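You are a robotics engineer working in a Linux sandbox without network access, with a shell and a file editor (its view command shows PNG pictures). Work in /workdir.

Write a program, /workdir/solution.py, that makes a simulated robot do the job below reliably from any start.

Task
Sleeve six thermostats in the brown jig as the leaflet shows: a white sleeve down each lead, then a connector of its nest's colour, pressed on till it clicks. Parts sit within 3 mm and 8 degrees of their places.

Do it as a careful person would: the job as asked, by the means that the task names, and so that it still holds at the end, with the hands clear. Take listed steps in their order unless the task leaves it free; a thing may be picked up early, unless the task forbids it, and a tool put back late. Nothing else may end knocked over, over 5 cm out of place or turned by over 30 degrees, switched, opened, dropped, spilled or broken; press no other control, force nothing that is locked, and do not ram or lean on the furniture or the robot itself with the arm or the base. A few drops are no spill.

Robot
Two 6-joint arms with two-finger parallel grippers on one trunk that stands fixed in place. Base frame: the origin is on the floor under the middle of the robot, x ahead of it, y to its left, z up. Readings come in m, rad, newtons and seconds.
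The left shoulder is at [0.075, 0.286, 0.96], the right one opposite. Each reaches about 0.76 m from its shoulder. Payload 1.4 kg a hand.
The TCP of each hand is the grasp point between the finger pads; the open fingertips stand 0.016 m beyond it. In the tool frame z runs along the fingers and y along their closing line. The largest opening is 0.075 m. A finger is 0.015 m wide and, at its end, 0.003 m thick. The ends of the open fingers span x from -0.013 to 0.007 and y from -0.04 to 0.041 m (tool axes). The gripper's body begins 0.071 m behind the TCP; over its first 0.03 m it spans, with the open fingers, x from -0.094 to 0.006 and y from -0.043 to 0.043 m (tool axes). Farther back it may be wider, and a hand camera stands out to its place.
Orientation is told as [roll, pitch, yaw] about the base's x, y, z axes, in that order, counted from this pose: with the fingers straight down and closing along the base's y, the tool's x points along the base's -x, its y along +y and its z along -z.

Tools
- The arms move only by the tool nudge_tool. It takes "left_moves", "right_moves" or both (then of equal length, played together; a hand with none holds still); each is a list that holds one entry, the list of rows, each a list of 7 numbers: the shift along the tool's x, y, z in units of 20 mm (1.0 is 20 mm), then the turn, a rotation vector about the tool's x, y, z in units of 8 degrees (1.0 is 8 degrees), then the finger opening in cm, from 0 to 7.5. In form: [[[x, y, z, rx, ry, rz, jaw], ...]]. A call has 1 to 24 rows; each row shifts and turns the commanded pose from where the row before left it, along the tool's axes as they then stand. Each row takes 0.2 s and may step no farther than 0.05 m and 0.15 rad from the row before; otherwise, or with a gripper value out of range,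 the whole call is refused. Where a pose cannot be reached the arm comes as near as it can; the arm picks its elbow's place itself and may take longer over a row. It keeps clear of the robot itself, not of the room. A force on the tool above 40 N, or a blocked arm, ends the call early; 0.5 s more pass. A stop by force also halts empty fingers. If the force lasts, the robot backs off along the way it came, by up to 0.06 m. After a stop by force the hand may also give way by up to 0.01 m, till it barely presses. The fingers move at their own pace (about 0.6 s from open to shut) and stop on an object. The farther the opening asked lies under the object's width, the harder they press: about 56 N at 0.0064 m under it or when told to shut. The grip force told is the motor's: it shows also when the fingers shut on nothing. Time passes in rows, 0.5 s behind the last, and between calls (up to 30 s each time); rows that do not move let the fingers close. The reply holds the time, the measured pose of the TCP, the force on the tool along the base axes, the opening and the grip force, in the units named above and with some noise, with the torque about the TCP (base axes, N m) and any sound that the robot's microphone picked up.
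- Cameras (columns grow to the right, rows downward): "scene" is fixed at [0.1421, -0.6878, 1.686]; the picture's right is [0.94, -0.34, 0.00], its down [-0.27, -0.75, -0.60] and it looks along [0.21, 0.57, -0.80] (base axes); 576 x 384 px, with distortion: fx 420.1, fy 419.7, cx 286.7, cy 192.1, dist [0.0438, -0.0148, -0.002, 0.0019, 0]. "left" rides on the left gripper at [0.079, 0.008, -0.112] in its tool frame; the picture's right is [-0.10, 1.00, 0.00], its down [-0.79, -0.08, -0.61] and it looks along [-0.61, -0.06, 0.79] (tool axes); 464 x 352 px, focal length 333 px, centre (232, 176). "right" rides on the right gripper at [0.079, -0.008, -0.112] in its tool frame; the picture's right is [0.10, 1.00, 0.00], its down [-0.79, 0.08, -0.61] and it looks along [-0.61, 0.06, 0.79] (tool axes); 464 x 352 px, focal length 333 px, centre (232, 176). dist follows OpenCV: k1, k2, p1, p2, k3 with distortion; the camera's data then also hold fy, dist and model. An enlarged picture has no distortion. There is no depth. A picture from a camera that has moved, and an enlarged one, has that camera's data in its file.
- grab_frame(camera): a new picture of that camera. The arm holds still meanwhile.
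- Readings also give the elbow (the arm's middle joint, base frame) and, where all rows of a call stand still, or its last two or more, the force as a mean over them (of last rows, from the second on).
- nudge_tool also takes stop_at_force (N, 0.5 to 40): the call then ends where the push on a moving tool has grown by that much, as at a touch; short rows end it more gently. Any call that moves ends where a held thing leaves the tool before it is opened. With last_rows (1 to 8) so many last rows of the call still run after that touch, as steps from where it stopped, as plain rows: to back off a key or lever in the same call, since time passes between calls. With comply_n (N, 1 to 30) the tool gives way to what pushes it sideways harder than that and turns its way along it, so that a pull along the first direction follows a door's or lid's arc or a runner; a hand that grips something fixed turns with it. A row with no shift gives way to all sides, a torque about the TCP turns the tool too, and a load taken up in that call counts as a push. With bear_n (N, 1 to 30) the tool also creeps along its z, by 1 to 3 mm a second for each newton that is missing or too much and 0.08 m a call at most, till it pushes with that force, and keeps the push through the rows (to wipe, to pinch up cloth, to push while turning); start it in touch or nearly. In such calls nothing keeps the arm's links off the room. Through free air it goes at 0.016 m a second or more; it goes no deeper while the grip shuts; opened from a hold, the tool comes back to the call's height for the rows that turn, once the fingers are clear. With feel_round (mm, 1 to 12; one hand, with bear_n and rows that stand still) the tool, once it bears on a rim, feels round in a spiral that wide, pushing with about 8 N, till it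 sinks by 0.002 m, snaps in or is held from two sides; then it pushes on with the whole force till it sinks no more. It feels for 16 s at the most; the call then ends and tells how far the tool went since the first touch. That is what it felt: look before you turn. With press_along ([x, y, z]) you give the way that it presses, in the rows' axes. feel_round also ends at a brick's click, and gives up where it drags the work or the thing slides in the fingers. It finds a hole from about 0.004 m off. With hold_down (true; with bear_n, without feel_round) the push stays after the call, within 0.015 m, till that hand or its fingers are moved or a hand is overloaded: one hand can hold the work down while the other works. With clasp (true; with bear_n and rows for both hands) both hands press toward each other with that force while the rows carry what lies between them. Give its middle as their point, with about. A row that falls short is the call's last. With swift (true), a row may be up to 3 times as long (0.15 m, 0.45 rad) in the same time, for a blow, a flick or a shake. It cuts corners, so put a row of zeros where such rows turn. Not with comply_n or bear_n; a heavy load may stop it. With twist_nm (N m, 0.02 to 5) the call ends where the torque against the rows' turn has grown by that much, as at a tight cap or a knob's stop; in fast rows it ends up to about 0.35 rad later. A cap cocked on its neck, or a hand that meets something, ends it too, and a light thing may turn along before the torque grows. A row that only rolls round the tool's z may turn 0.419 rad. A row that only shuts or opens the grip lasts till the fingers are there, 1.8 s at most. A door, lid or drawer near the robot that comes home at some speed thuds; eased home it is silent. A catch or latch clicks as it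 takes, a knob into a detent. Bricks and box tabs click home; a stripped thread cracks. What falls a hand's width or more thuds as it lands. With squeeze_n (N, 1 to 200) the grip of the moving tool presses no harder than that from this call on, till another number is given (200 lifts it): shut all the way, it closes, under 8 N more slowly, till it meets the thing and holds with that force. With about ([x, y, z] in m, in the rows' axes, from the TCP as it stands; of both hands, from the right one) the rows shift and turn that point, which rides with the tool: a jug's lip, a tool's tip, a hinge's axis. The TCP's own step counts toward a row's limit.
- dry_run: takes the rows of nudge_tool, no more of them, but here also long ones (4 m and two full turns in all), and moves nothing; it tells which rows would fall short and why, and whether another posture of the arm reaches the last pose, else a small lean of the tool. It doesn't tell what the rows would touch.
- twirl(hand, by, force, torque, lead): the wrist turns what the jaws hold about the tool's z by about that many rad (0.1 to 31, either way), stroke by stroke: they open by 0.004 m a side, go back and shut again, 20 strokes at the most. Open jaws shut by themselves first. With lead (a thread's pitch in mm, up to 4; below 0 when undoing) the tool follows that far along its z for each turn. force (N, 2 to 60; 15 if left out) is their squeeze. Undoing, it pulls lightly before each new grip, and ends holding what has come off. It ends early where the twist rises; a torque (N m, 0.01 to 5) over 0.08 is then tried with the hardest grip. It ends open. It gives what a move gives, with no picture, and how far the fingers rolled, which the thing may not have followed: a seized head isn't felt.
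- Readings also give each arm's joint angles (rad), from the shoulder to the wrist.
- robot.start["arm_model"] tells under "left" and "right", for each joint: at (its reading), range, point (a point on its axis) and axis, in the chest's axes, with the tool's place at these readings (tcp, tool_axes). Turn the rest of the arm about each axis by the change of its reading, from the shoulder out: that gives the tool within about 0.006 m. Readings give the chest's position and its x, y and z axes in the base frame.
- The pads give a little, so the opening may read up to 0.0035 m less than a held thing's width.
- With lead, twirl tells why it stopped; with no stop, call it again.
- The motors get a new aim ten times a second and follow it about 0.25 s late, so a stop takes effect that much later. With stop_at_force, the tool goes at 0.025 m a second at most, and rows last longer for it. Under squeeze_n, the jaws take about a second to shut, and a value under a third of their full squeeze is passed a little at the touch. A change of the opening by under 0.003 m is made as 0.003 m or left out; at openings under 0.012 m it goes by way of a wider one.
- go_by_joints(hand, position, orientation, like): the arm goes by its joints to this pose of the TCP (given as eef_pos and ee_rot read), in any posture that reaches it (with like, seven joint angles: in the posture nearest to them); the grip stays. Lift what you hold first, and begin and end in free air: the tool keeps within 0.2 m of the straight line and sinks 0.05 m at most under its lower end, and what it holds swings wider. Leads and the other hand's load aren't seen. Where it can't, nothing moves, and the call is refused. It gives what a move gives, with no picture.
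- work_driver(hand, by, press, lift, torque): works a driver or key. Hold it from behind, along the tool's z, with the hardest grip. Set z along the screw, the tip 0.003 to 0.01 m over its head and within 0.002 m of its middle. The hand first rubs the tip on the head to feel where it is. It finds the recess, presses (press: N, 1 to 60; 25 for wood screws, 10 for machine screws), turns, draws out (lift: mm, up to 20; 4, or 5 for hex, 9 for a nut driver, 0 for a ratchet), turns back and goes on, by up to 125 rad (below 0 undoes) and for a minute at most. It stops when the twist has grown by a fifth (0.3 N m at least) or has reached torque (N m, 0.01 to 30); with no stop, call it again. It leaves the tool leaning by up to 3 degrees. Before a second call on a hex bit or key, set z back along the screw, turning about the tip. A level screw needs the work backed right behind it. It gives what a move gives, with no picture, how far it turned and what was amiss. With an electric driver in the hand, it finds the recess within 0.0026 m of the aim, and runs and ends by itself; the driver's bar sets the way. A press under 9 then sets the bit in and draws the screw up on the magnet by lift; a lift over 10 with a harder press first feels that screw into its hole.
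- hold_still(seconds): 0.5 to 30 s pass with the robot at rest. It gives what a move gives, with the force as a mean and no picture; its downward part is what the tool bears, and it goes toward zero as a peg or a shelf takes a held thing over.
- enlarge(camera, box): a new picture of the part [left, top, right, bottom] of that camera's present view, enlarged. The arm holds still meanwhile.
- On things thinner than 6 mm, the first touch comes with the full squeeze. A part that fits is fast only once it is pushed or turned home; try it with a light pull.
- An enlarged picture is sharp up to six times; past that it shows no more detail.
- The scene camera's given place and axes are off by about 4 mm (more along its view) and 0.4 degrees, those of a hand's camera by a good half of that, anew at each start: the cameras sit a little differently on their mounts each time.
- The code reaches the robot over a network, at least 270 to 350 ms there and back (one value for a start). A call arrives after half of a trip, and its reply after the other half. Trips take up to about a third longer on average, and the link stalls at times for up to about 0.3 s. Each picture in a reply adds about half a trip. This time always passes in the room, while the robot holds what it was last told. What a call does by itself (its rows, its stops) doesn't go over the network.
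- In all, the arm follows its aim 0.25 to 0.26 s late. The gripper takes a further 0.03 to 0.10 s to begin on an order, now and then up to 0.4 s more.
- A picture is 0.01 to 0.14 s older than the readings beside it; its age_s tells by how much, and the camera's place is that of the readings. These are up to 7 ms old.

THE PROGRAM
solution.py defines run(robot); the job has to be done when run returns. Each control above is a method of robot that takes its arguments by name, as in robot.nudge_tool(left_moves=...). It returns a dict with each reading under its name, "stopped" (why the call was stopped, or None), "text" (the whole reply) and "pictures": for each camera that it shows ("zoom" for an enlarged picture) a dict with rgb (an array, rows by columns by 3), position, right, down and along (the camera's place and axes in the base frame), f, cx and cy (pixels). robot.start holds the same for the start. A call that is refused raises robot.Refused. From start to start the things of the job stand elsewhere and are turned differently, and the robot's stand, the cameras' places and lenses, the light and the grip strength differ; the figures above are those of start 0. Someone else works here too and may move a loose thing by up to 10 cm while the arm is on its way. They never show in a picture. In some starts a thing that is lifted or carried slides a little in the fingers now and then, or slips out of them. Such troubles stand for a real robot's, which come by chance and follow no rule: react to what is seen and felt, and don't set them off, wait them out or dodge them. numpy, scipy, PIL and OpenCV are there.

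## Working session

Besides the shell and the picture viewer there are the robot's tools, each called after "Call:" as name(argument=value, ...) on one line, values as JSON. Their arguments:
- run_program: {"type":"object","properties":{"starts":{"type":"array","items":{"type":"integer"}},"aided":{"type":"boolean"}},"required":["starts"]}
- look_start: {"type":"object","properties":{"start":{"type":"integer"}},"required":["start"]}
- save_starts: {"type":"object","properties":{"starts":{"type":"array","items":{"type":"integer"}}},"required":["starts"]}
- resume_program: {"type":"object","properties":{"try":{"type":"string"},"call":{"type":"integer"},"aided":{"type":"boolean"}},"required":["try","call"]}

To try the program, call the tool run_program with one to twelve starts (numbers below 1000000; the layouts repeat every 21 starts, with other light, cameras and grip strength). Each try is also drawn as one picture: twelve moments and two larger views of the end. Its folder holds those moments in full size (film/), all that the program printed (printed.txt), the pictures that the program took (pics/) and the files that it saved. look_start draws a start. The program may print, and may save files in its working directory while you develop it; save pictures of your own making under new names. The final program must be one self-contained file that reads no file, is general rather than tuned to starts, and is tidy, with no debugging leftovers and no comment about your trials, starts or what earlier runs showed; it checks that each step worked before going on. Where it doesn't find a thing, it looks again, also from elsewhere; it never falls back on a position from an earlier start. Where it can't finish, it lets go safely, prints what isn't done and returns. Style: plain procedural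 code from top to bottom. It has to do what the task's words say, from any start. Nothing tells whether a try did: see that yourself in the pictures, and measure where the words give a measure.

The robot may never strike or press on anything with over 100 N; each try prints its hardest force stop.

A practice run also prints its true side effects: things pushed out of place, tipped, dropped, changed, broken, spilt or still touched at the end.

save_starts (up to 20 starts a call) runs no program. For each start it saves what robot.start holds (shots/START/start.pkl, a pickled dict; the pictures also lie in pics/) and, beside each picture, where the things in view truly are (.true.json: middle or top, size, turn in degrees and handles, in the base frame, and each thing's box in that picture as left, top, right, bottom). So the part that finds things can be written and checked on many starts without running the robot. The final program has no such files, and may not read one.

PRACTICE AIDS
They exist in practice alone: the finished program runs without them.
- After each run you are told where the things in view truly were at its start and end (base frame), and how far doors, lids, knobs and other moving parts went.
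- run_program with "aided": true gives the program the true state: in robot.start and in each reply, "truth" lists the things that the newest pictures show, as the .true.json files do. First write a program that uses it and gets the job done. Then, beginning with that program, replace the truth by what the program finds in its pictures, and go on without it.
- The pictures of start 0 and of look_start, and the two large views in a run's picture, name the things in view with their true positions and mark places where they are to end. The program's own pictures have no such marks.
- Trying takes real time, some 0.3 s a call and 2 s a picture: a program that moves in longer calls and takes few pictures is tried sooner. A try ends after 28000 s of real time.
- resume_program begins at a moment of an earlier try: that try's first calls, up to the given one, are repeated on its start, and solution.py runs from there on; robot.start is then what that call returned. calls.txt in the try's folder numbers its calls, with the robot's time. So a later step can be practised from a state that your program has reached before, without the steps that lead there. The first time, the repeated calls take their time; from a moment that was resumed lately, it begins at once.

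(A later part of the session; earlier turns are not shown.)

```bash
cd /workdir && cat src/65_plan.py src/70_handle.py
```

```text
# ---------------------------------------------------------------- choosing poses

CAMERA_PLACE = np.array([0.079, 0, -0.112])


def combinations(*choices):
    return [values.ravel() for values in np.meshgrid(*choices, indexing="ij")]


def pitch_of(axes):
    return np.arctan2(-axes[..., 2, 0], -axes[..., 2, 2])


def strain(arm, p, axes):
    """What it costs to work near the joints' stops; infinite out of reach."""
    room = joint_room(arm, p, axes)
    return np.where(room > 0.06, 3 * np.maximum(0.35 - room, 0), np.inf)


def hidden(eye, points, spare, blockers):
    """Whether parts, boxes or the balls of an arm come between a camera and any of these points."""
    for point in points:
        line = point + np.linspace(0, 1, 50)[4:, None] ** 2 * (eye - point)
        if room_gap(line, spare).min() < 1.5 * MM:
            return True
        if len(blockers) and (rod_gap(blockers[:, :3], eye, point, 0) - blockers[:, 3]).min() < 0.5 * MM:
            return True
    return False


def balls_of(arm, pose):
    middles, radii = arm_balls(arm, pose[0][None], pose[1][None])
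    fingers = finger_balls(arm["opening"])
    return np.vstack([np.c_[middles[0], radii], np.c_[placed(pose, fingers[:, :3]), fingers[:, 3]]])


def viewpoints(arm, target, elevations, distances):
    """Tool poses that have the target in the free half of the camera's picture, with the ways they look."""
    yaw, elevation, distance = combinations(np.arange(0, 360, 15) * DEG, np.array(elevations) * DEG, distances)
    axes = tool_axes(yaw, 66 * DEG - elevation)
    sight = axes @ arm["mount"][1] @ unit(np.array([0, -0.25, 1]))
    p = target - distance[:, None] * sight - axes @ arm["mount"][0]
    first = posture(arm, *tool_pose(arm))[0]
    cost = strain(arm, p, axes) + 0.25 * norm(posture(arm, p, axes)[0] - first)
    return p, axes, sight, distance, cost


def view_for(arm, target, spare=(), unlike=(), margin=0.015):
    """A pose above all things from which the camera sees a place well, with its cost; None if there is none."""
    p, axes, sight, distance, cost = viewpoints(arm, target, (30, 40, 50, 60, 70), (0.24, 0.28, 0.33, 0.39, 0.46, 0.55))
    cost = cost + 6 * distance + 3 * (1 + sight[:, 2])
    cost[lowest_point(arm, p, axes) < CRUISE - 0.025 + margin] = np.inf
    for other in unlike:
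        cost += 20 * np.maximum(sight @ other - np.cos(35 * DEG), 0)
    spots = target + np.array([(0, 0, 0), (9, 9, 0), (9, -9, 0), (-9, 9, 0), (-9, -9, 0)]) * MM
    best = None
    for i in np.argsort(cost)[:min(100, np.isfinite(cost).sum())]:
        if best and cost[i] > best[0]:
            break
        if min(clearance(arm, p[i], axes[i], 0.075, alone=True))[0] > margin:
            eye = camera_pose(arm, (p[i], axes[i]))[0]
            total = cost[i] + 0.6 * sum(hidden(eye, [spot], spare, []) for spot in spots)
            if not best or total < best[0]:
                best = (total, (p[i], axes[i]))
    return best


def watch_poses(watcher, arm, poses, spots, spare, elevation):
    """Poses from which the other hand sees some spots from the side while this hand goes through poses; the best first."""
    target = spots.mean(0)
    p, axes, sight, distance, cost = viewpoints(watcher, target, (5, 12, 20, 30, 40, 50), (0.2, 0.25, 0.3, 0.36, 0.43, 0.5))
    apart = abs(unit(flat(sight)) @ across_view(dict(pose=camera_pose(arm, poses[0])), target))
    cost = cost + 3 * distance + 4 * (1 - apart) + 4 * abs(sight[:, 2] + np.sin(elevation)) + np.where(apart > 0.6, 0, np.inf)
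    some = np.argsort(cost)[:min(400, np.isfinite(cost).sum())]
    if len(some):
        gaps = [arms_gap(watcher, p[some], axes[some], watcher["jaw"], arm, pose) - 0.012 for pose in poses]
        some = some[np.min(gaps + list(clearance(watcher, p[some], axes[some], watcher["jaw"], alone=True)), 0) > 0.015]
    for i in some:
        if clear_sight(camera_pose(watcher, (p[i], axes[i]))[0], spots, spare, balls_of(arm, poses[0])):
            yield p[i], axes[i]


def clear_sight(eye, spots, spare, blockers):
    return not hidden(eye, spots, spare, blockers) and not (spots[:, 2].min() > TABLE + 0.05 and in_line(eye, spots[0], spare))


def in_line(eye, tip, spare):
    """Whether another upright part stands so nearly in line with a lead that it could be taken for it."""
    side = unit(np.cross(UP, tip - eye))
    return any(abs((part["frame"][0] - tip) @ side) < 10 * MM and norm(flat(part["frame"][0] - tip)) < 0.12
               for part in world["parts"] if stands(part) and not part.get("held") and not any(part is s for s in spare))


def stands(part):
    return part["frame"][1][2, 2] > 0.7


def support_under(point):
    """Height of what a thing at this place lies on."""
    for frame, low, high in world["supports"]:
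        if np.all(local(frame, point)[:2] > low[:2]) and np.all(local(frame, point)[:2] < high[:2]):
            return frame[0][2]
    return TABLE


def tip_depth(axes, opening):
    """How far the lowest corner of the fingertips is under the TCP."""
    ends = axes[..., 2, :] @ (np.array([(-6, 0, 16), (7, 0, 16)]) * MM).T
    return abs(axes[..., 2, 1]) * (opening / 2 + 3 * MM) - ends.min(-1)


def grasps(part, exact):
    """Tool poses in which the fingers lie round a part, what speaks against each, and how wide the part is for them.

    exact asks for those in which the part can be fitted; the others only do to move it about.
    """
    foot, axis, kind = part["frame"][0], part["frame"][1][:, 2], part["kind"]
    radius = dict(thermostat=LEAD_RADIUS, sleeve=SLEEVE_RADIUS, connector=CONNECTOR_RADIUS)[kind]
    if stands(part):
        heights = dict(thermostat=(32, 45, 60, 75, 86), sleeve=(38, 46, 54), connector=(17,))[kind]
        height, yaw, pitch = combinations(np.array(heights) * MM, np.arange(0, 360, 10) * DEG, np.arange(-20, 86, 7.5) * DEG)
        axes = turn(np.cross(UP, axis)) @ tool_axes(yaw, pitch)
        p, width = foot + height[:, None] * axis, np.full(len(height), 2 * radius)
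        cost = 25 * (height - height.min()) + 1.5 * abs(pitch - 22 * DEG)
    else:
        places = dict(thermostat=(35, 55, 72), sleeve=(40, 52), connector=(15.5, 12))[kind]
        place, way, pitch, lean = combinations(np.array(places) * MM, (0, np.pi), np.arange(-40, 61, 5) * DEG,
                                               np.array([0, 12, -12, 24, -24]) * DEG)
        cost = (100 * abs(place - place[0]) if kind == "connector" else 0) + abs(pitch + 15 * DEG) + 3 * abs(lean)
        spot, width = foot + place[:, None] * axis, np.full(len(cost), 2 * radius)
        axes = turn(lean[:, None] * unit(flat(axis))) @ tool_axes(heading(axis) + way, pitch)
        if kind == "connector" and not exact:
            aside, way, pitch = combinations(np.array([-3, 0, 3]) * MM, (np.pi / 2, -np.pi / 2), np.arange(-20, 41, 10) * DEG)
            spot = np.vstack([spot, foot + 13 * MM * axis + aside[:, None] * unit(np.cross(UP, axis))])
            axes = np.vstack([axes, tool_axes(heading(axis) + way, pitch)])
            cost, width = np.r_[cost, 2.5 + 150 * abs(aside) + abs(pitch)], np.r_[width, np.full(len(aside), CONNECTOR_LENGTH)]
        p = spot - 13 * MM * axes[..., 2]
        floor = support_under(middle_of(part)) + 0.5 * MM + tip_depth(axes, width + 5 * MM)
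        higher = np.maximum(floor - p[:, 2], -2 * MM / abs(axes[:, 2, 2]))
        # Leaning fingers rise along themselves, so that the part stays midway between them.
        upward = unit(UP - axes[:, 2, 1:2] * axes[:, :, 1])
        p = p + upward * (higher / upward[:, 2])[:, None]
        cost = cost + 400 * np.maximum(higher - 1.5 * MM, 0)
    if exact:
        eye = p + axes @ CAMERA_PLACE - foot
        elevation = np.arcsin(unit(eye) @ axis)
        beside_fingers = np.arccos(dot(unit(-eye), axes[..., 2]))
        if kind == "thermostat":
            cost[(beside_fingers < 15 * DEG) | (elevation < 24 * DEG) & stands(part)] = np.inf
        else:
            cost[elevation > 58 * DEG] = np.inf
    return p, axes, cost, width


def grips_for(part, exact):
    p, axes, cost, width = grasps(part, exact)
    inverse = axes.transpose(0, 2, 1)
    return (dot((part["frame"][0] - p)[:, None], inverse), inverse @ part["frame"][1]), cost, width


def crowding(arm, p, axes, opening, spare, lifts):
    """What it costs to have the hand near things in this pose and above it; infinite if it is too near."""
    lifts = np.array(lifts) * MM
    near, far = clearance(arm, p + lifts[:, None] * UP, np.array([axes] * len(lifts)), opening, spare, alone=True)
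    if near.min() < 1.2 * MM or far.min() < 4 * MM:
        return np.inf
    return 0.25 * max(5 - near[1:].min() / MM, 0) + 0.12 * max(15 - far.min() / MM, 0)


def goal_strain(arm, grips, goals, rise):
    """What it costs to bring a part down to each goal (columns) with each grip (rows)."""
    p, axes = tool_for(goals, (grips[0][:, None], grips[1][:, None]))
    return goals[2] + strain(arm, p, axes) + strain(arm, p + rise * UP, axes)


def choose_move(part, goals, rise, exact=True, sides=SIDES):
    """The best way to bring a part to one of the goals (origins, axes, costs), coming down to it by rise.

    Returns the arm, how it has the part, how wide it opens for it, and the goal's number; or None.
    """
    held, options = part.get("held"), []
    grips, cost, width = ((part["grip"][0][None], part["grip"][1][None]), [0], [9 * MM]) if held else grips_for(part, exact)
    p, axes = tool_for(part["frame"], grips)
    for side in [held] if held else sides:
        start = np.zeros(1) if held else cost + strain(arms[side], p, axes) + strain(arms[side], p + 0.025 * UP, axes)
        some = np.argsort(start)[:min(np.isfinite(start).sum(), max(200, 60000 // len(goals[2])))]
        total = start[some, None] + goal_strain(arms[side], (grips[0][some], grips[1][some]), goals, rise)
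        options += [(total[i, j], side, some[i], j) for i, j in np.argwhere(np.isfinite(total))]
    options.sort()
    best, takes, checks = (np.inf, None), {}, 0
    for total, side, i, j in options:
        if total >= best[0] or checks > (250 if best[1] else 1200):
            break
        arm, grip = dict(arms[side], load=None), (grips[0][i], grips[1][i])
        if (side, i) not in takes:
            checks += 1
            slacks = ((0.02, 0), (0.014, 1)) if stands(part) else ((0.011, 0), (0.005, 0.7))
            takes[side, i] = (0, 0) if held else min(
                (crowding(arm, p[i], axes[i], width[i] + slack, [part], (2, 6, 25, 55, 90)) + extra, width[i] + slack)
                for slack, extra in slacks)
        if total + takes[side, i][0] < best[0]:
            checks += 1
            there = tool_for((goals[0][j], goals[1][j]), grip)
            total += takes[side, i][0] + crowding(arm, *there, max(width[i] + 0.009, 0.016), [part], (2, 6, 30, 60, 90))
            if total < best[0]:
                best = (total, dict(arm=arms[side], grip=grip, opening=takes[side, i][1], width=width[i], cost=total,
                                    goal=j, frame=(goals[0][j], goals[1][j])))
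    return best[1]


def nest_frame(nest):
    """Where a thermostat is to sit: its screw toward the end of the jig that the leaflet shows it facing."""
    return placed(world["jig"], (0, NEST_Y[nest], NEST_FLOOR - JIG_TOP)), world["jig"][1] @ yawed(-90 * DEG)


def lead_tip(nest):
    return nest_frame(nest)[0] + LEAD_TOP * UP


def fitted_frame(kind, nest):
    foot, axes = nest_frame(nest)
    return foot + dict(thermostat=0, sleeve=SLEEVE_FOOT, connector=LEAD_TOP - CONNECTOR_DEPTH)[kind] * UP, axes


def fitting_goals(part, nests, costs=None):
    """The frames in which a part may be let go at these nests, as choose_move takes them; how high it has to come in over
    them; and the nest of each."""
    kind = part["kind"]
    nest, yaw = combinations(nests, [0] if kind == "thermostat" else np.arange(0, 360, 7.5) * DEG)
    feet = np.array([fitted_frame(kind, i)[0] for i in nest])
    if kind == "sleeve":
        feet[:, 2] += 3 * MM if "hole" in part else 50 * MM
    rise = 15 * MM + (0 if kind == "thermostat" else lead_tip(0)[2] - feet[0, 2])
    return (feet, nest_frame(0)[1] @ yawed(yaw), np.zeros(len(nest)) if costs is None else costs[nest]), rise, nest


def when_jig_is_full(function, *arguments):
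    """What a function gives if all thermostats stand in the jig with their sleeves and connectors."""
    parts = world["parts"]
    world["parts"] = loose("connector") + [dict(kind=kind, frame=fitted_frame(kind, nest), nest=nest)
                                           for nest in range(6) for kind in ("thermostat", "sleeve")]
    try:
        return function(*arguments)
    finally:
        world["parts"] = parts


def onward_cost(part, frames, nests):
    """For level frames on the bench, about what it would cost to fit the part from there."""
    example = dict(part, frame=(frames[0][0], frames[1][0]))
    grips, cost, _ = grips_for(example, True)
    some = np.flatnonzero(np.isfinite(cost))[::11 if stands(example) else 2]
    grips, cost = (grips[0][some], grips[1][some]), cost[some]
    p, axes = tool_for(frames, (grips[0][:, None], grips[1][:, None]))
    goals, rise, _ = fitting_goals(part, nests)
    best, each = np.full(len(frames[0]), 12.0), np.arange(len(frames[0]))
    for arm in arms.values():
        total = (cost + goal_strain(arm, grips, goals, rise).min(1))[:, None] + strain(arm, p, axes)
        i = total.argmin(0)
        far = clearance(dict(arm, load=None), p[i, each], axes[i, each], 0.02, [part], True)[1]
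        best = np.minimum(best, total[i, each] + 6 * ramp(-far, -0.03, 0))
    return best


def bench_goals(part, nests):
    """Free places on the bench to which a part may be moved, with what it would cost to fit it from there."""
    kind = part["kind"]
    xs = np.r_[np.arange(-0.22, -0.06, 0.035), 0.07, 0.105]
    spots = placed(world["jig"], grid(xs, np.arange(-0.16, 0.3, 0.045), TABLE - JIG_TOP)).reshape(-1, 3)
    others = np.array([middle_of(other) for other in world["parts"] if other is not part and not other.get("held")] + [UP])
    room = np.minimum(norm(flat(spots[:, None] - others)).min(1) - 15 * MM,
                      np.min([box_gap(spots + height * UP, *box) for box in world["boxes"] for height in (0.01, 0.06)], 0))
    needed = 50 * MM if kind == "sleeve" else 30 * MM
    spots, room = spots[room > needed], room[room > needed]
    if not len(spots):
        raise Trouble("there is no free place on the bench")
    i, yaw = combinations(np.arange(len(spots)), np.arange(0, 360, 30) * DEG)
    axes = yawed(yaw) if kind == "thermostat" else yawed(yaw) @ LYING
    feet = spots[i] if kind == "thermostat" else spots[i] + CONNECTOR_RADIUS * UP - axes @ MIDDLES[kind]
    if kind == "thermostat":
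        onward = onward_cost(part, (feet, axes), nests)
    else:
        onward = when_jig_is_full(onward_cost, part, (feet, axes), nests)
    return feet, axes, 1.5 * onward + 30 * np.maximum(0.06 - room[i], 0) + norm(spots[i] - middle_of(part))


# ---------------------------------------------------------------- handling

RODS = dict(thermostat=[((0, 0, 9), (0, 0, 93), 2.5), ((-11, 4.5, 4.5), (11, 4.5, 4.5), 4.5), ((-11, -4.5, 4.5), (11, -4.5, 4.5), 4.5)],
            sleeve=[((0, 0, 2), (0, 0, 64), 2.5)],
            connector=[((0, 0, 3.5), (0, 0, 16), 4.5), ((0, 0, 16), (0, 0, 24), 2.2)])


def rods_of(part):
    return [(*placed(part["frame"], np.array([a, b]) * MM), radius * MM) for a, b, radius in RODS[part["kind"]]]


def grip_of(tool, frame):
    """A part's frame as the tool has it."""
    return local(tool, frame[0]), tool[1].T @ frame[1]


def tool_for(frame, grip):
    axes = frame[1] @ np.swapaxes(grip[1], -1, -2)
    return frame[0] - dot(axes, grip[0][..., None, :]), axes


def carried(tool, grip):
    return placed(tool, grip[0]), tool[1] @ grip[1]


def note_grip(arm, part, tool):
    part["held"], part["grip"] = arm["side"], grip_of(tool, part["frame"])
    arm["load"] = np.array([(*point, radius) for a, b, radius in rods_of(dict(part, frame=part["grip"]))
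                            for point in np.linspace(a, b, int(norm(b - a) / (4 * MM)) + 2)])


def settle(arm, p, axes, within=0.5 * MM, about=None, tries=6):
    """Bring the hand exactly to a nearby pose, against the friction of the joints."""
    about = p if about is None else about
    for _ in range(tries):
        here = tool_pose(arm)
        spin = turn_of(axes @ here[1].T)
        point = placed(here, local((p, axes), about))
        if norm(about - point) < within and norm(spin) < 0.7 * DEG:
            return True
        gain = 0.9 if norm(about - point) > 3 * MM else 0.6
        if step(arm, gain * (about - point), gain * spin * (norm(spin) > 0.5 * DEG), point, rest=1)["stopped"]:
            raise Trouble("the %s hand met something" % arm["side"])
    return False


def lower(arm, point, goal, drop, pace=1.5 * MM):
    """Lower the hand by drop, keeping a point of it over the goal. Tells whether it came to bear on something.

    A soft posture shows that by lagging behind its command, a stiff one by the force.
    """
    first, lag, forces = placed(tool_pose(arm), point)[2], np.inf, [max(arm["force"][2], 2)]
    for _ in range(int(drop / pace) + 8):
        here = placed(tool_pose(arm), point)
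        if first - here[2] > drop - 0.4 * MM:
            return False
        down = min(pace, max(drop - first + here[2], 1 * MM))
        if step(arm, 0.5 * flat(goal - here) - down * UP, rest=1)["stopped"]:
            return True
        behind = arm["reading"][0][2] - arm["aim"][0][2]
        log("   lower", (placed(tool_pose(arm), point) - goal) / MM, behind / MM, arm["force"]) #dbg
        if behind > max(lag, 0.5 * MM) + 3 * MM or arm["force"][2] > max(np.median(forces), 2) + 7:
            return True
        lag = min(lag, behind)
        forces.append(arm["force"][2])
    return True


def ease_off(arm):
    """Take most of the push out of a hand that bears on something."""
    step(arm, arm["reading"][0] - arm["aim"][0], rest=1)


def wiggle(arm, about, radius, twist):
    """Stir the commanded pose round in a spiral that opens and closes again."""
    p, axes = arm["aim"]
    lever = tool_pose(arm)[0] - about
    poses = []
    for i in range(1, 23):
        size = min(i / 8, 1, (22 - i) / 6)
        spin = yawed(size * twist * np.sin(i * 0.6))
        poses.append((p + size * radius * yawed(i * 0.95)[:, 0] + spin @ lever - lever, spin @ axes))
    return play(arm, poses, 1)


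def line_up(arm, part, grip, above):
    """Look at a part from just before the grasp and bring the fingers exactly round it."""
    kind = part["kind"]
    for _ in range(3):
        before = middle_of(part)
        shows = in_picture(camera_of(arm), project(camera_of(arm), before), 25)
        if kind != "sleeve" and shows and (kind == "connector" or stands(part)):
            view = look_closely(arm, before, 0.075)
            frame, quality, margin = fit_either_way([unhidden(view, part)], part, across_sight(view, part), 5 * MM)
            along = 0 if stands(part) else 2
            if frame[1][:, along] @ part["frame"][1][:, along] < 0 and not (kind == "connector" and stands(part)):
                frame = frame if margin > 0.03 else reversed_frame(dict(part, frame=frame))
            turned = frame[1][:, along] @ part["frame"][1][:, along] < np.cos(20 * DEG)
        else:
            spot, axis = placed(part["frame"], local(part["frame"], tool_for(part["frame"], grip)[0])[2] * UP), part["frame"][1][:, 2]
            view = look_closely(arm, spot, 0.07)
            radius = SLEEVE_RADIUS if kind == "sleeve" else LEAD_RADIUS
            low, high, quality = find_rod(view, spot - 20 * MM * axis, spot, radius, 7 * MM, 2 * MM)
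            frame, turned = (part["frame"][0] + high * across_view(view, spot, axis), part["frame"][1]), False
        log("  line up", view["n"], (middle_of(dict(part, frame=frame)) - before) / MM, quality) #dbg
        if quality < 0.5:
            raise Trouble("the %s is not between the fingers" % kind)
        part["frame"] = frame
        if turned:
            raise Trouble("the %s lies otherwise than was thought" % kind)
        p, axes = tool_for(frame, grip)
        off = norm(flat(p - tool_pose(arm)[0]))
        settle(arm, p + above * UP, axes, 0.8 * MM, tries=3)
        if off < 3.5 * MM:
            return


def take(part, move):
    """Grasp a part and lift it a little."""
    arm, grip, kind = move["arm"], move["grip"], part["kind"]
    arm["jaw"] = move["opening"]
    p, axes = tool_for(part["frame"], grip)
    to_floor = p[2] - support_under(middle_of(part)) - tip_depth(axes, move["opening"])
    travel(arm, p + (0 if stands(part) else 14 * MM) * UP, axes)
    line_up(arm, part, grip, 0 if stands(part) else 5 * MM)
    if not stands(part):
        p, axes = tool_for(part["frame"], grip)
        if lower(arm, np.zeros(3), p, tool_pose(arm)[0][2] - p[2] + (5 * MM if to_floor < 2 * MM else 0)):
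            # What the fingertips have touched tells how far along the line of sight the part truly is.
            sight = unit(middle_of(part) - camera_of(arm)["pose"][0])
            higher = tool_pose(arm)[0][2] + 0.5 * MM - p[2] + to_floor
            shift = flat(sight) * higher * sight[2] / (0.25 + sight[2] ** 2) + higher * UP
            log("  touch", shift / MM) #dbg
            part["frame"] = (part["frame"][0] + shift, part["frame"][1])
            ease_off(arm)
            settle(arm, p + shift + 0.3 * MM * UP, axes, 1 * MM, tries=2)
    set_jaw(arm, 0)
    log("shut", kind, arm["opening"] / MM) #dbg
    if not max(move["width"] - 3.5 * MM, 0.35 * MM) < arm["opening"] < move["width"] + 1.5 * MM:
        set_jaw(arm, move["opening"])
        raise Trouble("the fingers did not close on the %s" % kind)
    arm["width"] = arm["opening"]
    if kind != "sleeve" and in_picture(camera_of(arm), project(camera_of(arm), middle_of(part)), 25):
        view = unhidden(look_closely(arm, middle_of(part), 0.07), part)
        frame, quality = fit_part([view], dict(part, held=True), across_sight(view, part))
        log("  held", view["n"], (frame[0] - part["frame"][0]) / MM, quality) #dbg
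        part["frame"] = frame if quality > 0.6 else part["frame"]
    note_grip(arm, part, tool_pose(arm))
    step(arm, 0.025 * UP, pace=0.004)


def let_go(arm, part, frame):
    """Open the fingers, and rise till they are over the part."""
    arm["load"] = None
    set_jaw(arm, max(arm["width"] + 0.01, 0.016))
    part.update(held=None, frame=frame, examined=None, detail=0)
    part.pop("hole", None)
    top = max(end[2] for rod in rods_of(part) for end in rod[:2]) + 12 * MM
    above = raised(arm, tool_pose(arm), top + min(lowest_point(arm, *tool_pose(arm))[0] - tool_pose(arm)[0][2] + 0.02, 0))
    if above is not None and way_is_free(arm, tool_pose(arm), straight(tool_pose(arm), above, 0.015), ()):
        follow(arm, straight(tool_pose(arm), above, 0.015), 10 * MM)


def set_down(arm, part, frame):
    """Put a held part on the bench in this frame."""
    p, axes = tool_for(frame, part["grip"])
    travel(arm, p + 10 * MM * UP, axes)
    settle(arm, p + 5 * MM * UP, axes, 1.5 * MM, tries=3)
    if lower(arm, part["grip"][0], frame[0], 14 * MM, 2 * MM):
        ease_off(arm)
    let_go(arm, part, frame)
```

```bash
cd /workdir && cat src/75_fit.py src/80_start.py
```

```text
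# ---------------------------------------------------------------- fitting the parts

# How far the joints give under a torque (rad per N m): at their motors, which the readings show, and beyond them.
MOTOR_GIVE = 1 / np.array([350, 350, 350, 13, 13, 13])
HIDDEN_GIVE = np.array([1.2, 1.2, 1.2, 5, 5, 5]) * 1e-3


def in_nest(nest, *kinds):
    return [part for part in world["parts"] if part.get("nest") == nest and (part["kind"] in kinds or not kinds)]


def post_watcher(arm, part, nest, skip):
    """Bring the other hand's camera to where it sees the work at a nest from the side.

    Returns that arm, or None if the scene camera has to do. skip says how many good places to pass over.
    """
    watcher, kind, spare = other_arm(arm), part["kind"], [part] + in_nest(nest)
    here = tool_pose(arm)
    poses = [here, (here[0] - dict(thermostat=0.015, sleeve=0.09, connector=0.05)[kind] * UP, here[1]), (here[0] + 0.06 * UP, here[1])]
    if kind == "thermostat":
        spots, elevation = placed(nest_frame(nest), block((-10, 10), (-5, 5), (14,))), 40 * DEG
    else:
        spots, elevation = lead_tip(nest) + np.outer((10, -5, -25), MM * UP), (30 if kind == "sleeve" else 12) * DEG
    watcher["jaw"] = 0.05
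    for number, pose in enumerate(watch_poses(watcher, arm, poses, spots, spare, elevation)):
        if number >= 4 * skip + 6:
            break
        if number >= 4 * skip and find_way(watcher, tool_pose(watcher), pose, ()):
            travel(watcher, *pose)
            return watcher
    park(watcher)
    eye = world["scene"][0]
    apart = abs(unit(flat(spots[0] - eye)) @ across_view(camera_of(arm), spots[0]))
    if apart > 0.4 and clear_sight(eye, spots, spare, np.vstack([balls_of(one, tool_pose(one)) for one in arms.values()])):
        return None
    raise Trouble("no second camera can see the nest")


def measure_thermostat(arm, watcher, part):
    """Find by two cameras where the held thermostat is over the jig. Its lead can only tilt between the pads."""
    views = [look_closely(who, middle_of(dict(part, frame=carried(tool_pose(arm), part["grip"]))), 0.125) for who in (arm, watcher)]
    located = [not view["arm"] or locate_camera(view, 1 * DEG) for view in views]
    tool = tool_pose(arm)
    foot, axes = carried(tool, part["grip"])
    closing = tool[1][:, 1]
    part["frame"] = (foot, turn(np.cross(axes[:, 2], unit(axes[:, 2] - (axes[:, 2] @ closing) * closing))) @ axes)
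    ways = freedom(5 * MM * np.eye(3), [0.03 * closing, 0.2 * UP])
    frame, quality = fit_part([unhidden(view, part) for view in views], part, ways, 5 * MM)
    log("  thermostat", [view["n"] for view in views], located, (frame[0] - part["frame"][0]) / MM, turn_of(frame[1] @ part["frame"][1].T) / DEG, quality) #dbg
    if quality < 0.55 or not all(located):
        raise Trouble("the thermostat in the hand could not be made out")
    part["frame"] = frame
    note_grip(arm, part, tool)


def seat(arm, watcher, part, nest):
    """Put the held thermostat into its nest."""
    foot, axes = nest_frame(nest)
    for _ in range(4):
        before = carried(tool_pose(arm), part["grip"])
        measure_thermostat(arm, watcher, part)
        over = foot + 8 * MM * UP
        settle(arm, *tool_for((over, axes), part["grip"]), about=over, tries=4)
        if norm(flat(part["frame"][0] - before[0])) < 1.2 * MM and norm(flat(part["frame"][0] - foot)) < 4 * MM:
            break
    for _ in range(3):
        lower(arm, part["grip"][0], foot, 14 * MM)
        if placed(tool_pose(arm), part["grip"][0])[2] < foot[2] + 1.5 * MM:
            break
        wiggle(arm, foot, 2 * MM, 2.5 * DEG)
    ease_off(arm)
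    measure_thermostat(arm, watcher, part)
    off, spin = part["frame"][0] - foot, turn_of(part["frame"][1] @ axes.T)
    log("seated?", off / MM, spin / DEG) #dbg
    if norm(off) > 2.2 * MM or norm(spin) > 6 * DEG:
        raise Trouble("the thermostat did not go into its nest")


def sight_lead(who, kind, tip, foot):
    """An enlarged picture of a lead's tip, its camera put right by where the lead shows in it."""
    view = look_closely(who, (tip + foot) / 2 - 5 * MM * UP, 0.1)
    top = tip + min(foot[2] - tip[2], 0) * UP - 2 * MM * UP
    sleeve_top = tip - (LEAD_TOP - SLEEVE_FOOT - SLEEVE_LENGTH) * UP
    bottom = top - 30 * MM * UP if kind == "sleeve" else sleeve_top + 1 * MM * UP
    _, aside, clear = find_rod(view, bottom, top, LEAD_RADIUS, 6 * MM, 0.03 * norm(top - bottom))
    view["pose"] = (view["pose"][0] - aside * across_view(view, tip), view["pose"][1])
    below = plain = 0
    if kind == "connector" or foot[2] > tip[2]:
        end, radius = (tip - 0.8 * MM * UP, LEAD_RADIUS) if kind == "sleeve" else (sleeve_top, SLEEVE_RADIUS)
        _, below, plain = find_end(view, (end, turn([np.pi, 0, 0])), radius, 8 * MM, (0.9 * MM, 7 * MM))
        view["pose"] = (view["pose"][0] + (plain > 0.45) * below * UP, view["pose"][1])
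    log("    lead", view["n"], aside / MM, clear, "end", below / MM, plain) #dbg
    if clear < 0.45:
        raise Trouble("the lead does not show")
    return view


def measure_over(arm, watcher, part, tip, reach):
    """Find by two cameras where the held sleeve or connector is, as measured from a lead."""
    frame, kind = carried(tool_pose(arm), part["grip"]), part["kind"]
    axis = frame[1][:, 2]
    radius, length = (SLEEVE_RADIUS, 22 * MM) if kind == "sleeve" else (CONNECTOR_RADIUS, 7 * MM)
    ways, misses, leans, views = [], [], [], []
    for who in (arm, watcher):
        view = sight_lead(who, kind, tip, frame[0])
        side = across_view(view, tip)
        beside, above, quality = find_end(view, frame, radius, min(length, 8 * MM), (reach, 1.5 * reach))
        foot, lean = frame[0] + beside * side + above * axis, 0
        if kind == "sleeve" or who is not arm:
            low, high, clear = find_rod(view, foot + 0.5 * MM * axis, foot + length * axis, radius, 2 * MM, 0.2 * length)
            if clear > 0.5:
                beside, lean = beside + low, (high - low) / length
        log("  over", view["n"], "part", beside / MM, above / MM, lean / DEG, quality) #dbg
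        if quality < 0.45:
            raise Trouble("the end of the %s does not show" % kind)
        upward = np.cross(unit(tip - view["pose"][0]), side)
        ways += [side, 0.1 * upward]
        misses += [beside, 0.1 * above * (upward @ axis)]
        leans += [lean * (1 if kind == "sleeve" else ramp(abs(lean), 0.5 * DEG, 4 * DEG)), 0]
        views.append(view)
    shift = np.linalg.lstsq(ways, misses, rcond=None)[0]
    spin = np.cross(axis, np.linalg.lstsq(ways, leans, rcond=None)[0])
    part["frame"] = (frame[0] + shift, turn(spin) @ frame[1])
    note_grip(arm, part, tool_pose(arm))
    log("  foot", (part["frame"][0] - tip) / MM, part["frame"][1][:2, 2] / DEG) #dbg
    return norm(flat(shift)), views[1]


def upright_over(arm, part, foot):
    """The tool pose near the present one in which the held part stands upright at foot."""
    frame = carried(tool_pose(arm), part["grip"])
    return tool_for((foot, turn(np.cross(frame[1][:, 2], UP)) @ frame[1]), part["grip"])


def start_on_lead(arm, watcher, part, tip, depth):
    """Bring the held part's lower end over a lead's tip and down onto it. Returns the watcher's last picture."""
    over = tip + 4 * MM * UP
    for number in range(4):
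        surprise, _ = measure_over(arm, watcher, part, tip, (4 if number else 7) * MM)
        settle(arm, *upright_over(arm, part, over), 0.6 * MM, about=over, tries=4)
        if number and surprise < 1.3 * MM:
            break
    lower(arm, part["grip"][0], tip, placed(tool_pose(arm), part["grip"][0])[2] - tip[2] + depth)
    _, view = measure_over(arm, watcher, part, tip, 6 * MM)
    off = part["frame"][0] - tip
    if norm(flat(off)) > 2 * MM or off[2] > -(4 if part["kind"] == "sleeve" else 0.5) * MM:
        raise Trouble("the %s did not go onto the lead" % part["kind"])
    return view


def thread(arm, watcher, part, nest):
    """Slide the held sleeve down a lead, as far as the hand can go."""
    tip = lead_tip(nest)
    start_on_lead(arm, watcher, part, tip, 9 * MM)
    p, axes = tool_pose(arm)
    drops = np.linspace(0, part["frame"][0][2] - fitted_frame("sleeve", nest)[0][2] - 4 * MM, 15)
    path = (p - drops[:, None] * UP, np.array([axes] * len(drops)))
    near, far = clearance(dict(arm, load=None), *path, 0.016, [part] + in_nest(nest))
    free = np.cumprod((near > 2 * MM) & (far > 3 * MM) & (joint_room(arm, *path) > 0.03)).sum()
    lower(arm, part["grip"][0], tip, max(drops[free - 1] if free else 0, 12 * MM), 7 * MM)


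def give_under_push(arm, point, give):
    """Shift of a point of the hand, and the hand's turn, by which the joints give when it pushes down with one newton."""
    tool = tool_pose(arm)
    basis = error_basis(arm, *tool)[:, :6]
    basis[:3] += np.cross(basis[3:].T, point - tool[0]).T
    return basis @ (give * -basis[2])


def press(arm, watcher, part, nest, view):
    """Press the held connector down its lead till it is home, keeping it straight as the arm gives. Tells whether it is."""
    tip, side = lead_tip(nest), across_view(view, lead_tip(nest))
    correction = view["pose"][0] - camera_of(watcher)["pose"][0]
    foot, push, sunk, resting = part["frame"][0], 3.0, 0.0, 0
    hidden_before, strayed = give_under_push(arm, foot, HIDDEN_GIVE) * push, np.zeros(3)
    while push < 36 and resting < 2:
        frame = carried(tool_pose(arm), part["grip"])
        more = 4 if arm["force"][2] < 20 else 3
        hidden_now = give_under_push(arm, frame[0], HIDDEN_GIVE) * push - hidden_before
        axis = turn(-hidden_now[3:]) @ frame[1][:, 2]
        ahead = give_under_push(arm, frame[0], MOTOR_GIVE + HIDDEN_GIVE) * more
        if norm(arm["aim"][0] + ahead[:3] - arm["reading"][0]) > 0.088:
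            break
        reply = step(arm, ahead[:3] + 0.7 * flat(tip - frame[0] + hidden_now[:3] - strayed) - sunk * UP,
                     ahead[3:] + 0.7 * np.cross(axis, UP), frame[0], pace=0.004, rest=2)
        if reply["stopped"]:
            break
        push += more
        guess = placed(tool_pose(arm), part["grip"][0]) - give_under_push(arm, foot, HIDDEN_GIVE)[:3] * push + hidden_before[:3]
        guess[2] = foot[2] - 2 * MM
        view = look_closely(watcher, tip - 5 * MM * UP, 0.1)
        view["pose"] = (view["pose"][0] + correction, view["pose"][1])
        beside, above, quality = find_end(view, (guess + strayed, np.eye(3)), CONNECTOR_RADIUS, 6 * MM, (3.5 * MM, 6 * MM))
        if quality < 0.45:
            break
        strayed += beside * side
        sunk, foot = max(foot[2] - guess[2] - above, 0), guess + strayed + above * UP
        resting += foot[2] < tip[2] - CONNECTOR_DEPTH + 1.3 * MM
        log("  press", view["n"], push, (foot - tip) / MM, strayed / MM, quality, arm["force"], norm(arm["aim"][0] - arm["reading"][0]) / MM) #dbg
        if "click" in reply["text"] or norm(flat(foot - tip)) > 7 * MM:
            break
    unloaded = upright_over(arm, part, tip + (foot[2] - tip[2] - 1 * MM) * UP)
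    play(arm, straight(arm["aim"], reading_for(arm, *unloaded), 0.008, 0.04), 1)
    settle(arm, *upright_over(arm, part, flat(tip) + placed(tool_pose(arm), part["grip"][0])[2] * UP), 1.2 * MM, tries=3)


def top_shows(watcher, nest, kind):
    """How far the sleeve's top, or the connector's lower end, is above its place on a lead; None if it does not show."""
    tip = lead_tip(nest)
    if kind == "sleeve":
        view = sight_lead(watcher, "connector", tip, tip)
        _, below, quality = find_end(view, (tip - 0.8 * MM * UP, turn([np.pi, 0, 0])), LEAD_RADIUS, 8 * MM, (0.9 * MM, 9 * MM))
        top = (fitted_frame(kind, nest)[0] + SLEEVE_LENGTH * UP, turn([np.pi, 0, 0]))
        quality = min(quality, find_end(view, top, SLEEVE_RADIUS, 8 * MM, (1 * MM, 1 * MM))[2])
        return below if quality > 0.45 else None
    frame = fitted_frame(kind, nest)
    view = sight_lead(watcher, kind, tip, frame[0])
    _, above, quality = find_end(view, frame, CONNECTOR_RADIUS, 8 * MM, (1.5 * MM, 10 * MM))
    return above if quality > 0.45 else None


def fit(arm, part, nest):
    """Fit a held part at a nest and let it go."""
    kind, failures = part["kind"], 0
    while True:
        goals, rise, _ = fitting_goals(part, [nest])
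        if failures:
            goals[2][:] = np.random.default_rng(failures).uniform(0, 0.4 * failures, len(goals[2]))
        move = choose_move(part, goals, rise)
        if move is None:
            raise Trouble("the %s cannot be brought to its nest as it is held" % kind)
        foot, axes = move["frame"]
        travel(arm, *tool_for((foot + (rise - 2 * MM) * UP, axes), part["grip"]))
        try:
            watcher = post_watcher(arm, part, nest, failures)
            if kind == "thermostat":
                seat(arm, watcher, part, nest)
            elif kind == "sleeve":
                thread(arm, watcher, part, nest)
            else:
                press(arm, watcher, part, nest, start_on_lead(arm, watcher, part, lead_tip(nest), 6 * MM))
            break
        except Trouble as trouble:
            log("TROUBLE in fit:", trouble) #dbg
            failures += 1
            step(arm, max(foot[2] + rise - placed(tool_pose(arm), part["grip"][0])[2], 0) * UP, pace=0.004, rest=1)
            if failures > 4:
                raise
    let_go(arm, part, fitted_frame(kind, nest))
    part["nest"] = nest
    if kind != "thermostat":
        above = top_shows(watcher, nest, kind)
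        log("FITTED", kind, nest, above and above / MM) #dbg
        part["home"] = above is not None and above < 2 * MM


# ---------------------------------------------------------------- getting ready

ROBOT_STAND = ((np.zeros(3), np.eye(3)), (-0.15, -0.43, 0.78), (0.165, 0.43, 0.895))


def wake_up(robot):
    """Get to know the arms and the cameras, and fold the arms away."""
    world.update(robot=robot, boxes=[ROBOT_STAND], screens=[ROBOT_STAND], supports=[], parts=[])
    for side in SIDES:
        arms[side] = new_arm(side, robot.start)
    take_readings(robot.start)
    scene = new_view(robot.start["pictures"]["scene"], np.ones(3))
    world["scene"], world["white"] = scene["pose"], white_balance(scene["rgb"])
    for side, arm in arms.items():
        arm["white"] = white_balance(robot.start["pictures"][side]["rgb"])
        for swing, pitch in ((0, 0.7), (-0.4, 0.5), (0.4, 0.5), (0, 0.3)):
            travel(arm, *pose_at(arm, [swing, -0.1, 1.3, pitch, 0, 0]))
            if calibrate_camera(arm):
                break
        park(arm)


def seek(find):
    """Look with the scene camera till find gives something, with the arms swung elsewhere for each new try."""
    for swing in (0.9, 1.5, 0.2, 0.9):
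        for arm in arms.values():
            park(arm, swing)
        result = find()
        if result is not None:
            return result
    return None


def sight_jig():
    x = find_jig(look(None))
    if x is None:
        return None
    view = look_closely(None, level_frame(x, JIG_TOP)[0], 0.55)
    x, share = fit_level(view, JIG_EDGES, x, JIG_TOP, (8, 4, 2, 2))
    world["jig"] = level_frame(x, JIG_TOP)
    log("jig", x * 1000, share, dot_colours(view).max(1)) #dbg
    return [COLOURS[i] for i in dot_colours(view).argmax(1)] if share > 0.4 and dot_colours(view).max(1).min() > 0.2 else None


def sight_holder():
    x = find_holder(look(None, placed(world["jig"], (0, -0.2, 0)), 2))
    if x is None:
        return None
    x, share = fit_level(look_closely(None, level_frame(x, HOLDER_TOP)[0], 0.35), HOLDER_EDGES, x, HOLDER_TOP, (8, 4, 2, 2))
    log("holder", local(world["jig"], level_frame(x, HOLDER_TOP)[0]) * 1000, share) #dbg
    return level_frame(x, HOLDER_TOP)


def find_bench():
    """Find the jig, the holder with its sleeves and the leaflet, and mark what the arms must keep away from."""
    colours = seek(sight_jig)
    if colours is None:
        raise Trouble("the jig was not found")
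    jig, world["colours"] = world["jig"], colours
    holder = world["holder"] = seek(sight_holder)
    if holder is None:
        raise Trouble("the sleeves were not found")
    x = seek(lambda: find_leaflet(look(None)))
    if x is None:
        raise Trouble("the leaflet was not found, so the way past it is unknown")
    log("leaflet", local(jig, level_frame(x, TABLE)[0]) * 1000, wrap(x[2] - heading(jig[1][:, 0])) / DEG) #dbg
    width, height = LEAFLET_SIZE[0] / 2 + 5 * MM, LEAFLET_SIZE[1] + 5 * MM
    leaflet = ((level_frame(x, TABLE)[0], yawed(x[2]) @ turn([0, LEAFLET_LEAN, 0])), (-4 * MM, -width, 0), (0.2, width, height))
    world["supports"] = [(jig, (-0.032, -0.156, -0.02), (0.024, 0.156, 0)), (holder, (-0.084, -0.062, -0.02), (0.084, 0.062, 0))]
    wall = (jig, (0.41, -2, -0.1), (1, 2, 2))
    neighbour = [(jig, (-0.15, NEIGHBOUR, -0.1), (1, 2, 0.04)), (jig, (0.08, 0.52, -0.1), (1, 2, 0.27))]
    world["screens"] += [leaflet]
    world["boxes"] += [leaflet, wall] + neighbour + world["supports"]
    world["parts"] += [dict(kind="sleeve", hole=hole, frame=(placed(holder, hole - HOLE_DEPTH * UP), holder[1]))
                       for hole in HOLDER_SLEEVES]


def true_up(arm):
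    """Look at the jig from several sides, to learn how the hand truly stands."""
    sights = []
    for y in (0, 0.06, -0.06, 0, 0.1, -0.1):
        if len(arm["sightings"]) < 3:
            target = placed(world["jig"], (0, y, 0))
            view = go_and_look(arm, target, (), sights, 0.025 if arm["sightings"] else 0.06)
            log("true up", arm["side"], view["n"], view.get("located"), view.get("fit", [0])[:2]) #dbg
            sights.append(unit(target - view["pose"][0]))
    if not arm["sightings"]:
        raise Trouble("the %s hand's camera does not see the jig" % arm["side"])
    park(arm)
```

```bash
cd /workdir && cat src/90_job.py; cat mk_layouts.py; cat dv.py ms.py lg.sh lr.sh
```

```text
# ---------------------------------------------------------------- the job

KINDS = ("thermostat", "sleeve", "connector")


def open_nests(kind, colour=None):
    """The nests that are ready for a part of this kind, and for a connector, of this colour."""
    return [nest for nest in range(6) if len(in_nest(nest)) == KINDS.index(kind)
            and (kind != "connector" or colour in (None, world["colours"][nest]))]


def nests_for(part):
    if part["kind"] == "connector":
        return [nest for nest in range(6) if world["colours"][nest] == part["colour"] and not in_nest(nest, "connector")]
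    return [nest for nest in range(6) if not in_nest(nest, part["kind"])]


def inspect(part, arm=None):
    """Look closely at a part with the hand that is given, or with the one that gets there best."""
    if arm is None:
        costs = [(view_for(one, middle_of(part), [part]) or [99])[0] + 4 * norm(middle_of(part) - one["base"]) for one in arms.values()]
        arm = list(arms.values())[int(np.argmin(costs))]
    if "hole" in part:
        examine_holder(arm, part)
    else:
        examine(arm, part)


def plan_and_take(part, plan):
    """Take a part as plan(sides) chooses, after a fresh look with the hand that does it. Returns the move, or None."""
    if not part.get("examined"):
        inspect(part)
        fresh = part["examined"]
    else:
        fresh = None
    move = plan(SIDES)
    if move and move["arm"]["side"] != fresh:
        inspect(part, move["arm"])
        move = plan([move["arm"]["side"]])
    if move:
        log("TAKE", part["kind"], part.get("colour"), move["arm"]["side"], "cost", move["cost"], "pitch", pitch_of(tool_for(part["frame"], move["grip"])[1]) / DEG, "grip", local(part["frame"], tool_for(part["frame"], move["grip"])[0]) / MM, move["opening"] / MM) #dbg
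        take(part, move)
    return move


def move_aside(part):
    """Move a part to a free place on the bench from which it is easy to fit. Tells whether there was a way to."""
    move = plan_and_take(part, lambda sides: choose_move(part, bench_goals(part, nests_for(part)), 0.02, False, sides))
    if move:
        log("ASIDE", part["kind"], move["frame"][0] * 1000) #dbg
        put_away(move["arm"], part)
    return bool(move)


def put_away(arm, part):
    move = choose_move(part, bench_goals(part, nests_for(part)), 0.02)
    if move is None:
        raise Trouble("the %s cannot be put down as it is held" % part["kind"])
    set_down(arm, part, move["frame"])
    part["moves"] = part.get("moves", 0) + 1


def by_the_jig(part):
    return box_gap(middle_of(part), *world["supports"][0])


def in_the_way(part):
    """Whether a connector has to be moved before the thermostats stand in the jig."""
    if by_the_jig(part) > 0.14 or part.get("moves") or not nests_for(part):
        return False
    if support_under(middle_of(part)) == JIG_TOP:
        return True
    if not part.get("examined"):
        inspect(part)
    goals, rise, _ = fitting_goals(part, nests_for(part))
    move = when_jig_is_full(choose_move, part, goals, rise)
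    return move is None or move["cost"] > 4


def clear_the_jig():
    """Move the connectors that lie on the jig or close by it. Returns those that cannot be taken yet."""
    left = []
    for part in sorted(loose("connector"), key=by_the_jig):
        if any(part is other for other in world["parts"]) and not part.get("harmless"):
            part["fails"] = part.get("fails", 0) + 1
            if part["fails"] > 5:
                left.append(part)
            elif not in_the_way(part):
                part["harmless"] = True
            elif not move_aside(part):
                left.append(part)
            part["fails"] -= 1
    return left


def fit_next(kind):
    """Fit one more part of a kind, or bring one nearer to that. Tells whether there was one to work on."""
    costs = np.zeros(6)
    if kind == "thermostat":
        for part in clear_the_jig():
            distances = norm(flat(np.array([nest_frame(nest)[0] for nest in range(6)]) - middle_of(part)))
            costs += np.where(distances < 35 * MM, 30, 6 * ramp(-distances, -0.15, -0.05))
    parts = [part for part in loose(kind) if open_nests(kind, part.get("colour")) and part.get("fails", 0) < 6]
    if not parts:
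        return False
    part = min(parts, key=lambda one: by_the_jig(one) + 0.3 * one.get("fails", 0) - one.get("moves", 0) * (kind == "thermostat"))
    part["fails"] = part.get("fails", 0) + 1
    goals, rise, nests = fitting_goals(part, open_nests(kind, part.get("colour")), costs)

    def plan(sides):
        move = choose_move(part, goals, rise, True, sides) if part["kind"] == kind else None
        return move if move and move["cost"] < (6 + 2 * part.get("moves", 0) + costs[nests].min() if kind != "sleeve" else 99) else None

    move = plan_and_take(part, plan)
    if move:
        fit(move["arm"], part, nests[move["goal"]])
    elif part["kind"] == kind and "hole" not in part and move_aside(part):
        part["fails"] -= 0.5
    return True


def recover():
    """After a mishap: put down what is held, and get the hands out from among the parts."""
    for side, arm in arms.items():
        for part in [part for part in world["parts"] if part.get("held") == side]:
            if arm["opening"] < 0.5 * arm["width"]:
                log("LOST", part["kind"], tool_pose(arm)[0] * 1000) #dbg
                forget(part)
                arm["load"] = None
                set_jaw(arm, 0.016)
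            else:
                put_away(arm, part)


def search(kind, colours):
    """Look for missing parts, first with the scene camera and then all over the bench with the hands' cameras."""
    def found():
        return any(part.get("fails", 0) < 6 and (kind != "connector" or part["colour"] in colours) for part in loose(kind))

    survey()
    for y in (0, -0.2, 0.2, -0.4, 0.38):
        for x in (-0.13, 0.12, 0.27):
            if found():
                return True
            target = placed(world["jig"], (x, y, TABLE - JIG_TOP))
            choices = [((view_for(arm, target) or [99])[0], side) for side, arm in arms.items()]
            if room_gap((target + 0.02 * UP)[None], world["parts"])[0] > 0 and min(choices)[0] < 99:
                go_and_look(arms[min(choices)[1]], target)
    return found()


def work_through(kind):
    """Fit parts of one kind at all nests that are ready for them."""
    for _ in range(30):
        nests = open_nests(kind)
        if not nests:
            return
        try:
            recover()
            if not fit_next(kind) and not search(kind, [world["colours"][nest] for nest in nests]):
                return
        except Trouble as trouble:
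            log("TROUBLE:", trouble) #dbg
            print("Trying again:", trouble)


def run(robot):
    wake_up(robot)
    find_bench()
    survey()
    for arm in arms.values():
        true_up(arm)
    checkpoint("ready") #dbg
    for kind in KINDS:
        work_through(kind)
        checkpoint(kind) #dbg
    for arm in arms.values():
        park(arm)
exec(open('/workdir/dv.py').read())
import json
log=lambda *a:None
L={}
for s in range(20):
    st=pickle.load(open(f'shots/{s}/start.pkl','rb'))
    class R: start=st
    world.clear();world.update(robot=R,boxes=[ROBOT_STAND],screens=[ROBOT_STAND],supports=[],parts=[])
    for side in SIDES:arms[side]=new_arm(side,st)
    take_readings(st)
    sc=new_view(st['pictures']['scene'],np.ones(3));world['scene'],world['white']=sc['pose'],white_balance(sc['rgb'])
    V=new_view(st['pictures']['scene'],world['white'])
    th={}
    for c in ['scene','left','right']:
        for t in json.load(open(f'shots/{s}/pics/000_{c}.true.json'))['things']: th[(t['name'],tuple(t['centre']))]=t
    T=list(th.values());sl=np.array([t['centre'] for t in T if 'sleeve' in t['name']]);yaw=([t['yaw'] for t in T if 'sleeve' in t['name']][0]+90)*DEG
    x=find_jig(V)
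    if x is None:print(s,'no jig');continue
    x,_=fit_level(V,JIG_EDGES,x,JIG_TOP,(4,2,2));x[2]=yaw;jig=world['jig']=level_frame(x,JIG_TOP)
    sl=local(jig,sl);h=placed(jig,(sl[:,0].max()-0.066,sl[:,1].max()-0.042,0))
    look=lambda *a:V;seek=lambda f:f();park=lambda *a:None
    sight_jig=lambda:['red','blue','yellow']*2
    sight_holder=lambda:level_frame([h[0],h[1],yaw],HOLDER_TOP)
    try:find_bench()
    except Trouble as e:print(s,e);continue
    P=[]
    for t in T:
        c=np.array(t['centre']);a=t['yaw']*DEG
        if t['name']=='stiff-lead thermostat':P.append(dict(kind='thermostat',colour='yellow',frame=(flat(c)+TABLE*UP,yawed(a))))
        elif t['name'].endswith(' connector'):
            R_=yawed(a)@turn([0,t['tilt']*DEG,0]);P.append(dict(kind='connector',colour=t['name'].split()[0],frame=(c-0.013*R_[:,2],R_)))
    for p in parts_in(V):
        if p['kind']=='connector' and min(norm(flat(middle_of(p)-middle_of(q))) for q in P)>0.02 and sum(q['colour']==p['colour'] and q['kind']=='connector' for q in P)<2:
            if stands(p):p['frame']=(p['frame'][0]+4.5*MM*UP,LYING)
            P.append(p)
    world['parts']+=P
    for p in P:p['detail']=1000
    print(s,len(P),end=' | ')
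    L[s]=pickle.dumps(({k:v for k,v in world.items() if k!='robot'},arms,{'pictures':{k:{a:v[a] for a in('rgb','f','cx','cy')} for k,v in st['pictures'].items()}}))
pickle.dump(L,open('layouts.pkl','wb'))
exec(open('/workdir/core.py').read())
from PIL import Image,ImageDraw
np.set_printoptions(linewidth=250,suppress=True,precision=2)
def load(run,n):
    d=pickle.load(open(f'/workdir/runs/{run}/v{n:03d}.pkl','rb'));world.update(d['world'])
    if d['arm']:
        a=d['arm'];a['sightings']=[];arms[a['side']]=a;v=hand_view(a,d['picture'])
    else:v=new_view(d['picture'],world['white'],world['scene'])
    v['n']=n;v['clock']=d['clock']
    return v
def draw(v,pts=(),lines=(),scale=2,flip=False,gain=1.0,text=None):
    im=Image.fromarray(np.clip(v['rgb']*gain,0,255).astype(np.uint8));im=im.resize((int(im.width*scale),int(im.height*scale)),Image.BICUBIC);d=ImageDraw.Draw(im)
    for P,c in pts:
        P=np.asarray(P);px=project(v,P) if P.shape[-1]==3 else P
        for u,w in (px.reshape(-1,2)+0.5)*scale-0.5:d.ellipse([u-1.2,w-1.2,u+1.2,w+1.2],fill=c)
    for P,c in lines:
        P=np.asarray(P);px=project(v,P) if P.shape[-1]==3 else P
        d.line([tuple(q) for q in (px+0.5)*scale-0.5],fill=c)
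    if flip:im=im.rotate(180)
    ImageDraw.Draw(im).text((3,3),str(text if text is not None else v.get('n','')),fill=(255,255,0))
    return im
def sheet(ims,cols=2,out='/workdir/pics/a.png'):
    w=max(i.width for i in ims);h=max(i.height for i in ims);W=Image.new('RGB',(w*min(cols,len(ims)),h*-(-len(ims)//cols)))
    for k,i in enumerate(ims):W.paste(i,(k%cols*w,k//cols*h))
    W.save(out)
# ms.py cols scale run:n run:a-b ...
import sys
exec(open('/workdir/dv.py').read())
cols=int(sys.argv[1]);sc=float(sys.argv[2]);ims=[]
for w in sys.argv[3:]:
    if ':' in w:r,w=w.split(':');r=r.replace('_','_start')
    a,b=(w.split('-')+[w])[:2]
    for k in range(int(a),int(b)+1):
        v=load(r,k);ims.append(draw(v,scale=sc*464/v['rgb'].shape[1],flip=bool(v['arm']),gain=float(np.clip(110/np.percentile(v['grey'],70),1,2)),text='%s %d %s t=%.0f'%(r[-2:],k,v['arm']['side'] if v['arm'] else 'scene',v['clock'])))
sheet(ims,cols)
#!/bin/bash
# lg.sh RUN [pattern]
for d in /workdir/runs/$1*; do echo "== $(basename $d)"; grep -E "${2:-TROUBLE|Error|LOST|STOPPED|TEXT|off goal|CHECKPOINT|solution.py\", line}" $d/log.txt | cut -c1-${W:-130} | awk '{k=$0; sub(/^ *[0-9.]+ /,"",k); gsub(/[-0-9.]+/,"",k); if(k!=p)print; p=k}' | head -${N:-25}; done
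#!/bin/bash
# lr.sh RUN t0 t1 [exclude]
awk -v a=$2 -v b=$3 '$1+0>=a && $1+0<=b' /workdir/runs/$1/log.txt | grep -vE "${4:-   lower|either|Trying}" | sed -E 's/ +/ /g; s/out of reach, approached as far as the arm can//' | awk '{k=$0; sub(/^ *[0-9.]+ /,"",k); if(k!=p)print; p=k}' | cut -c1-${W:-130} | head -${N:-40}
```

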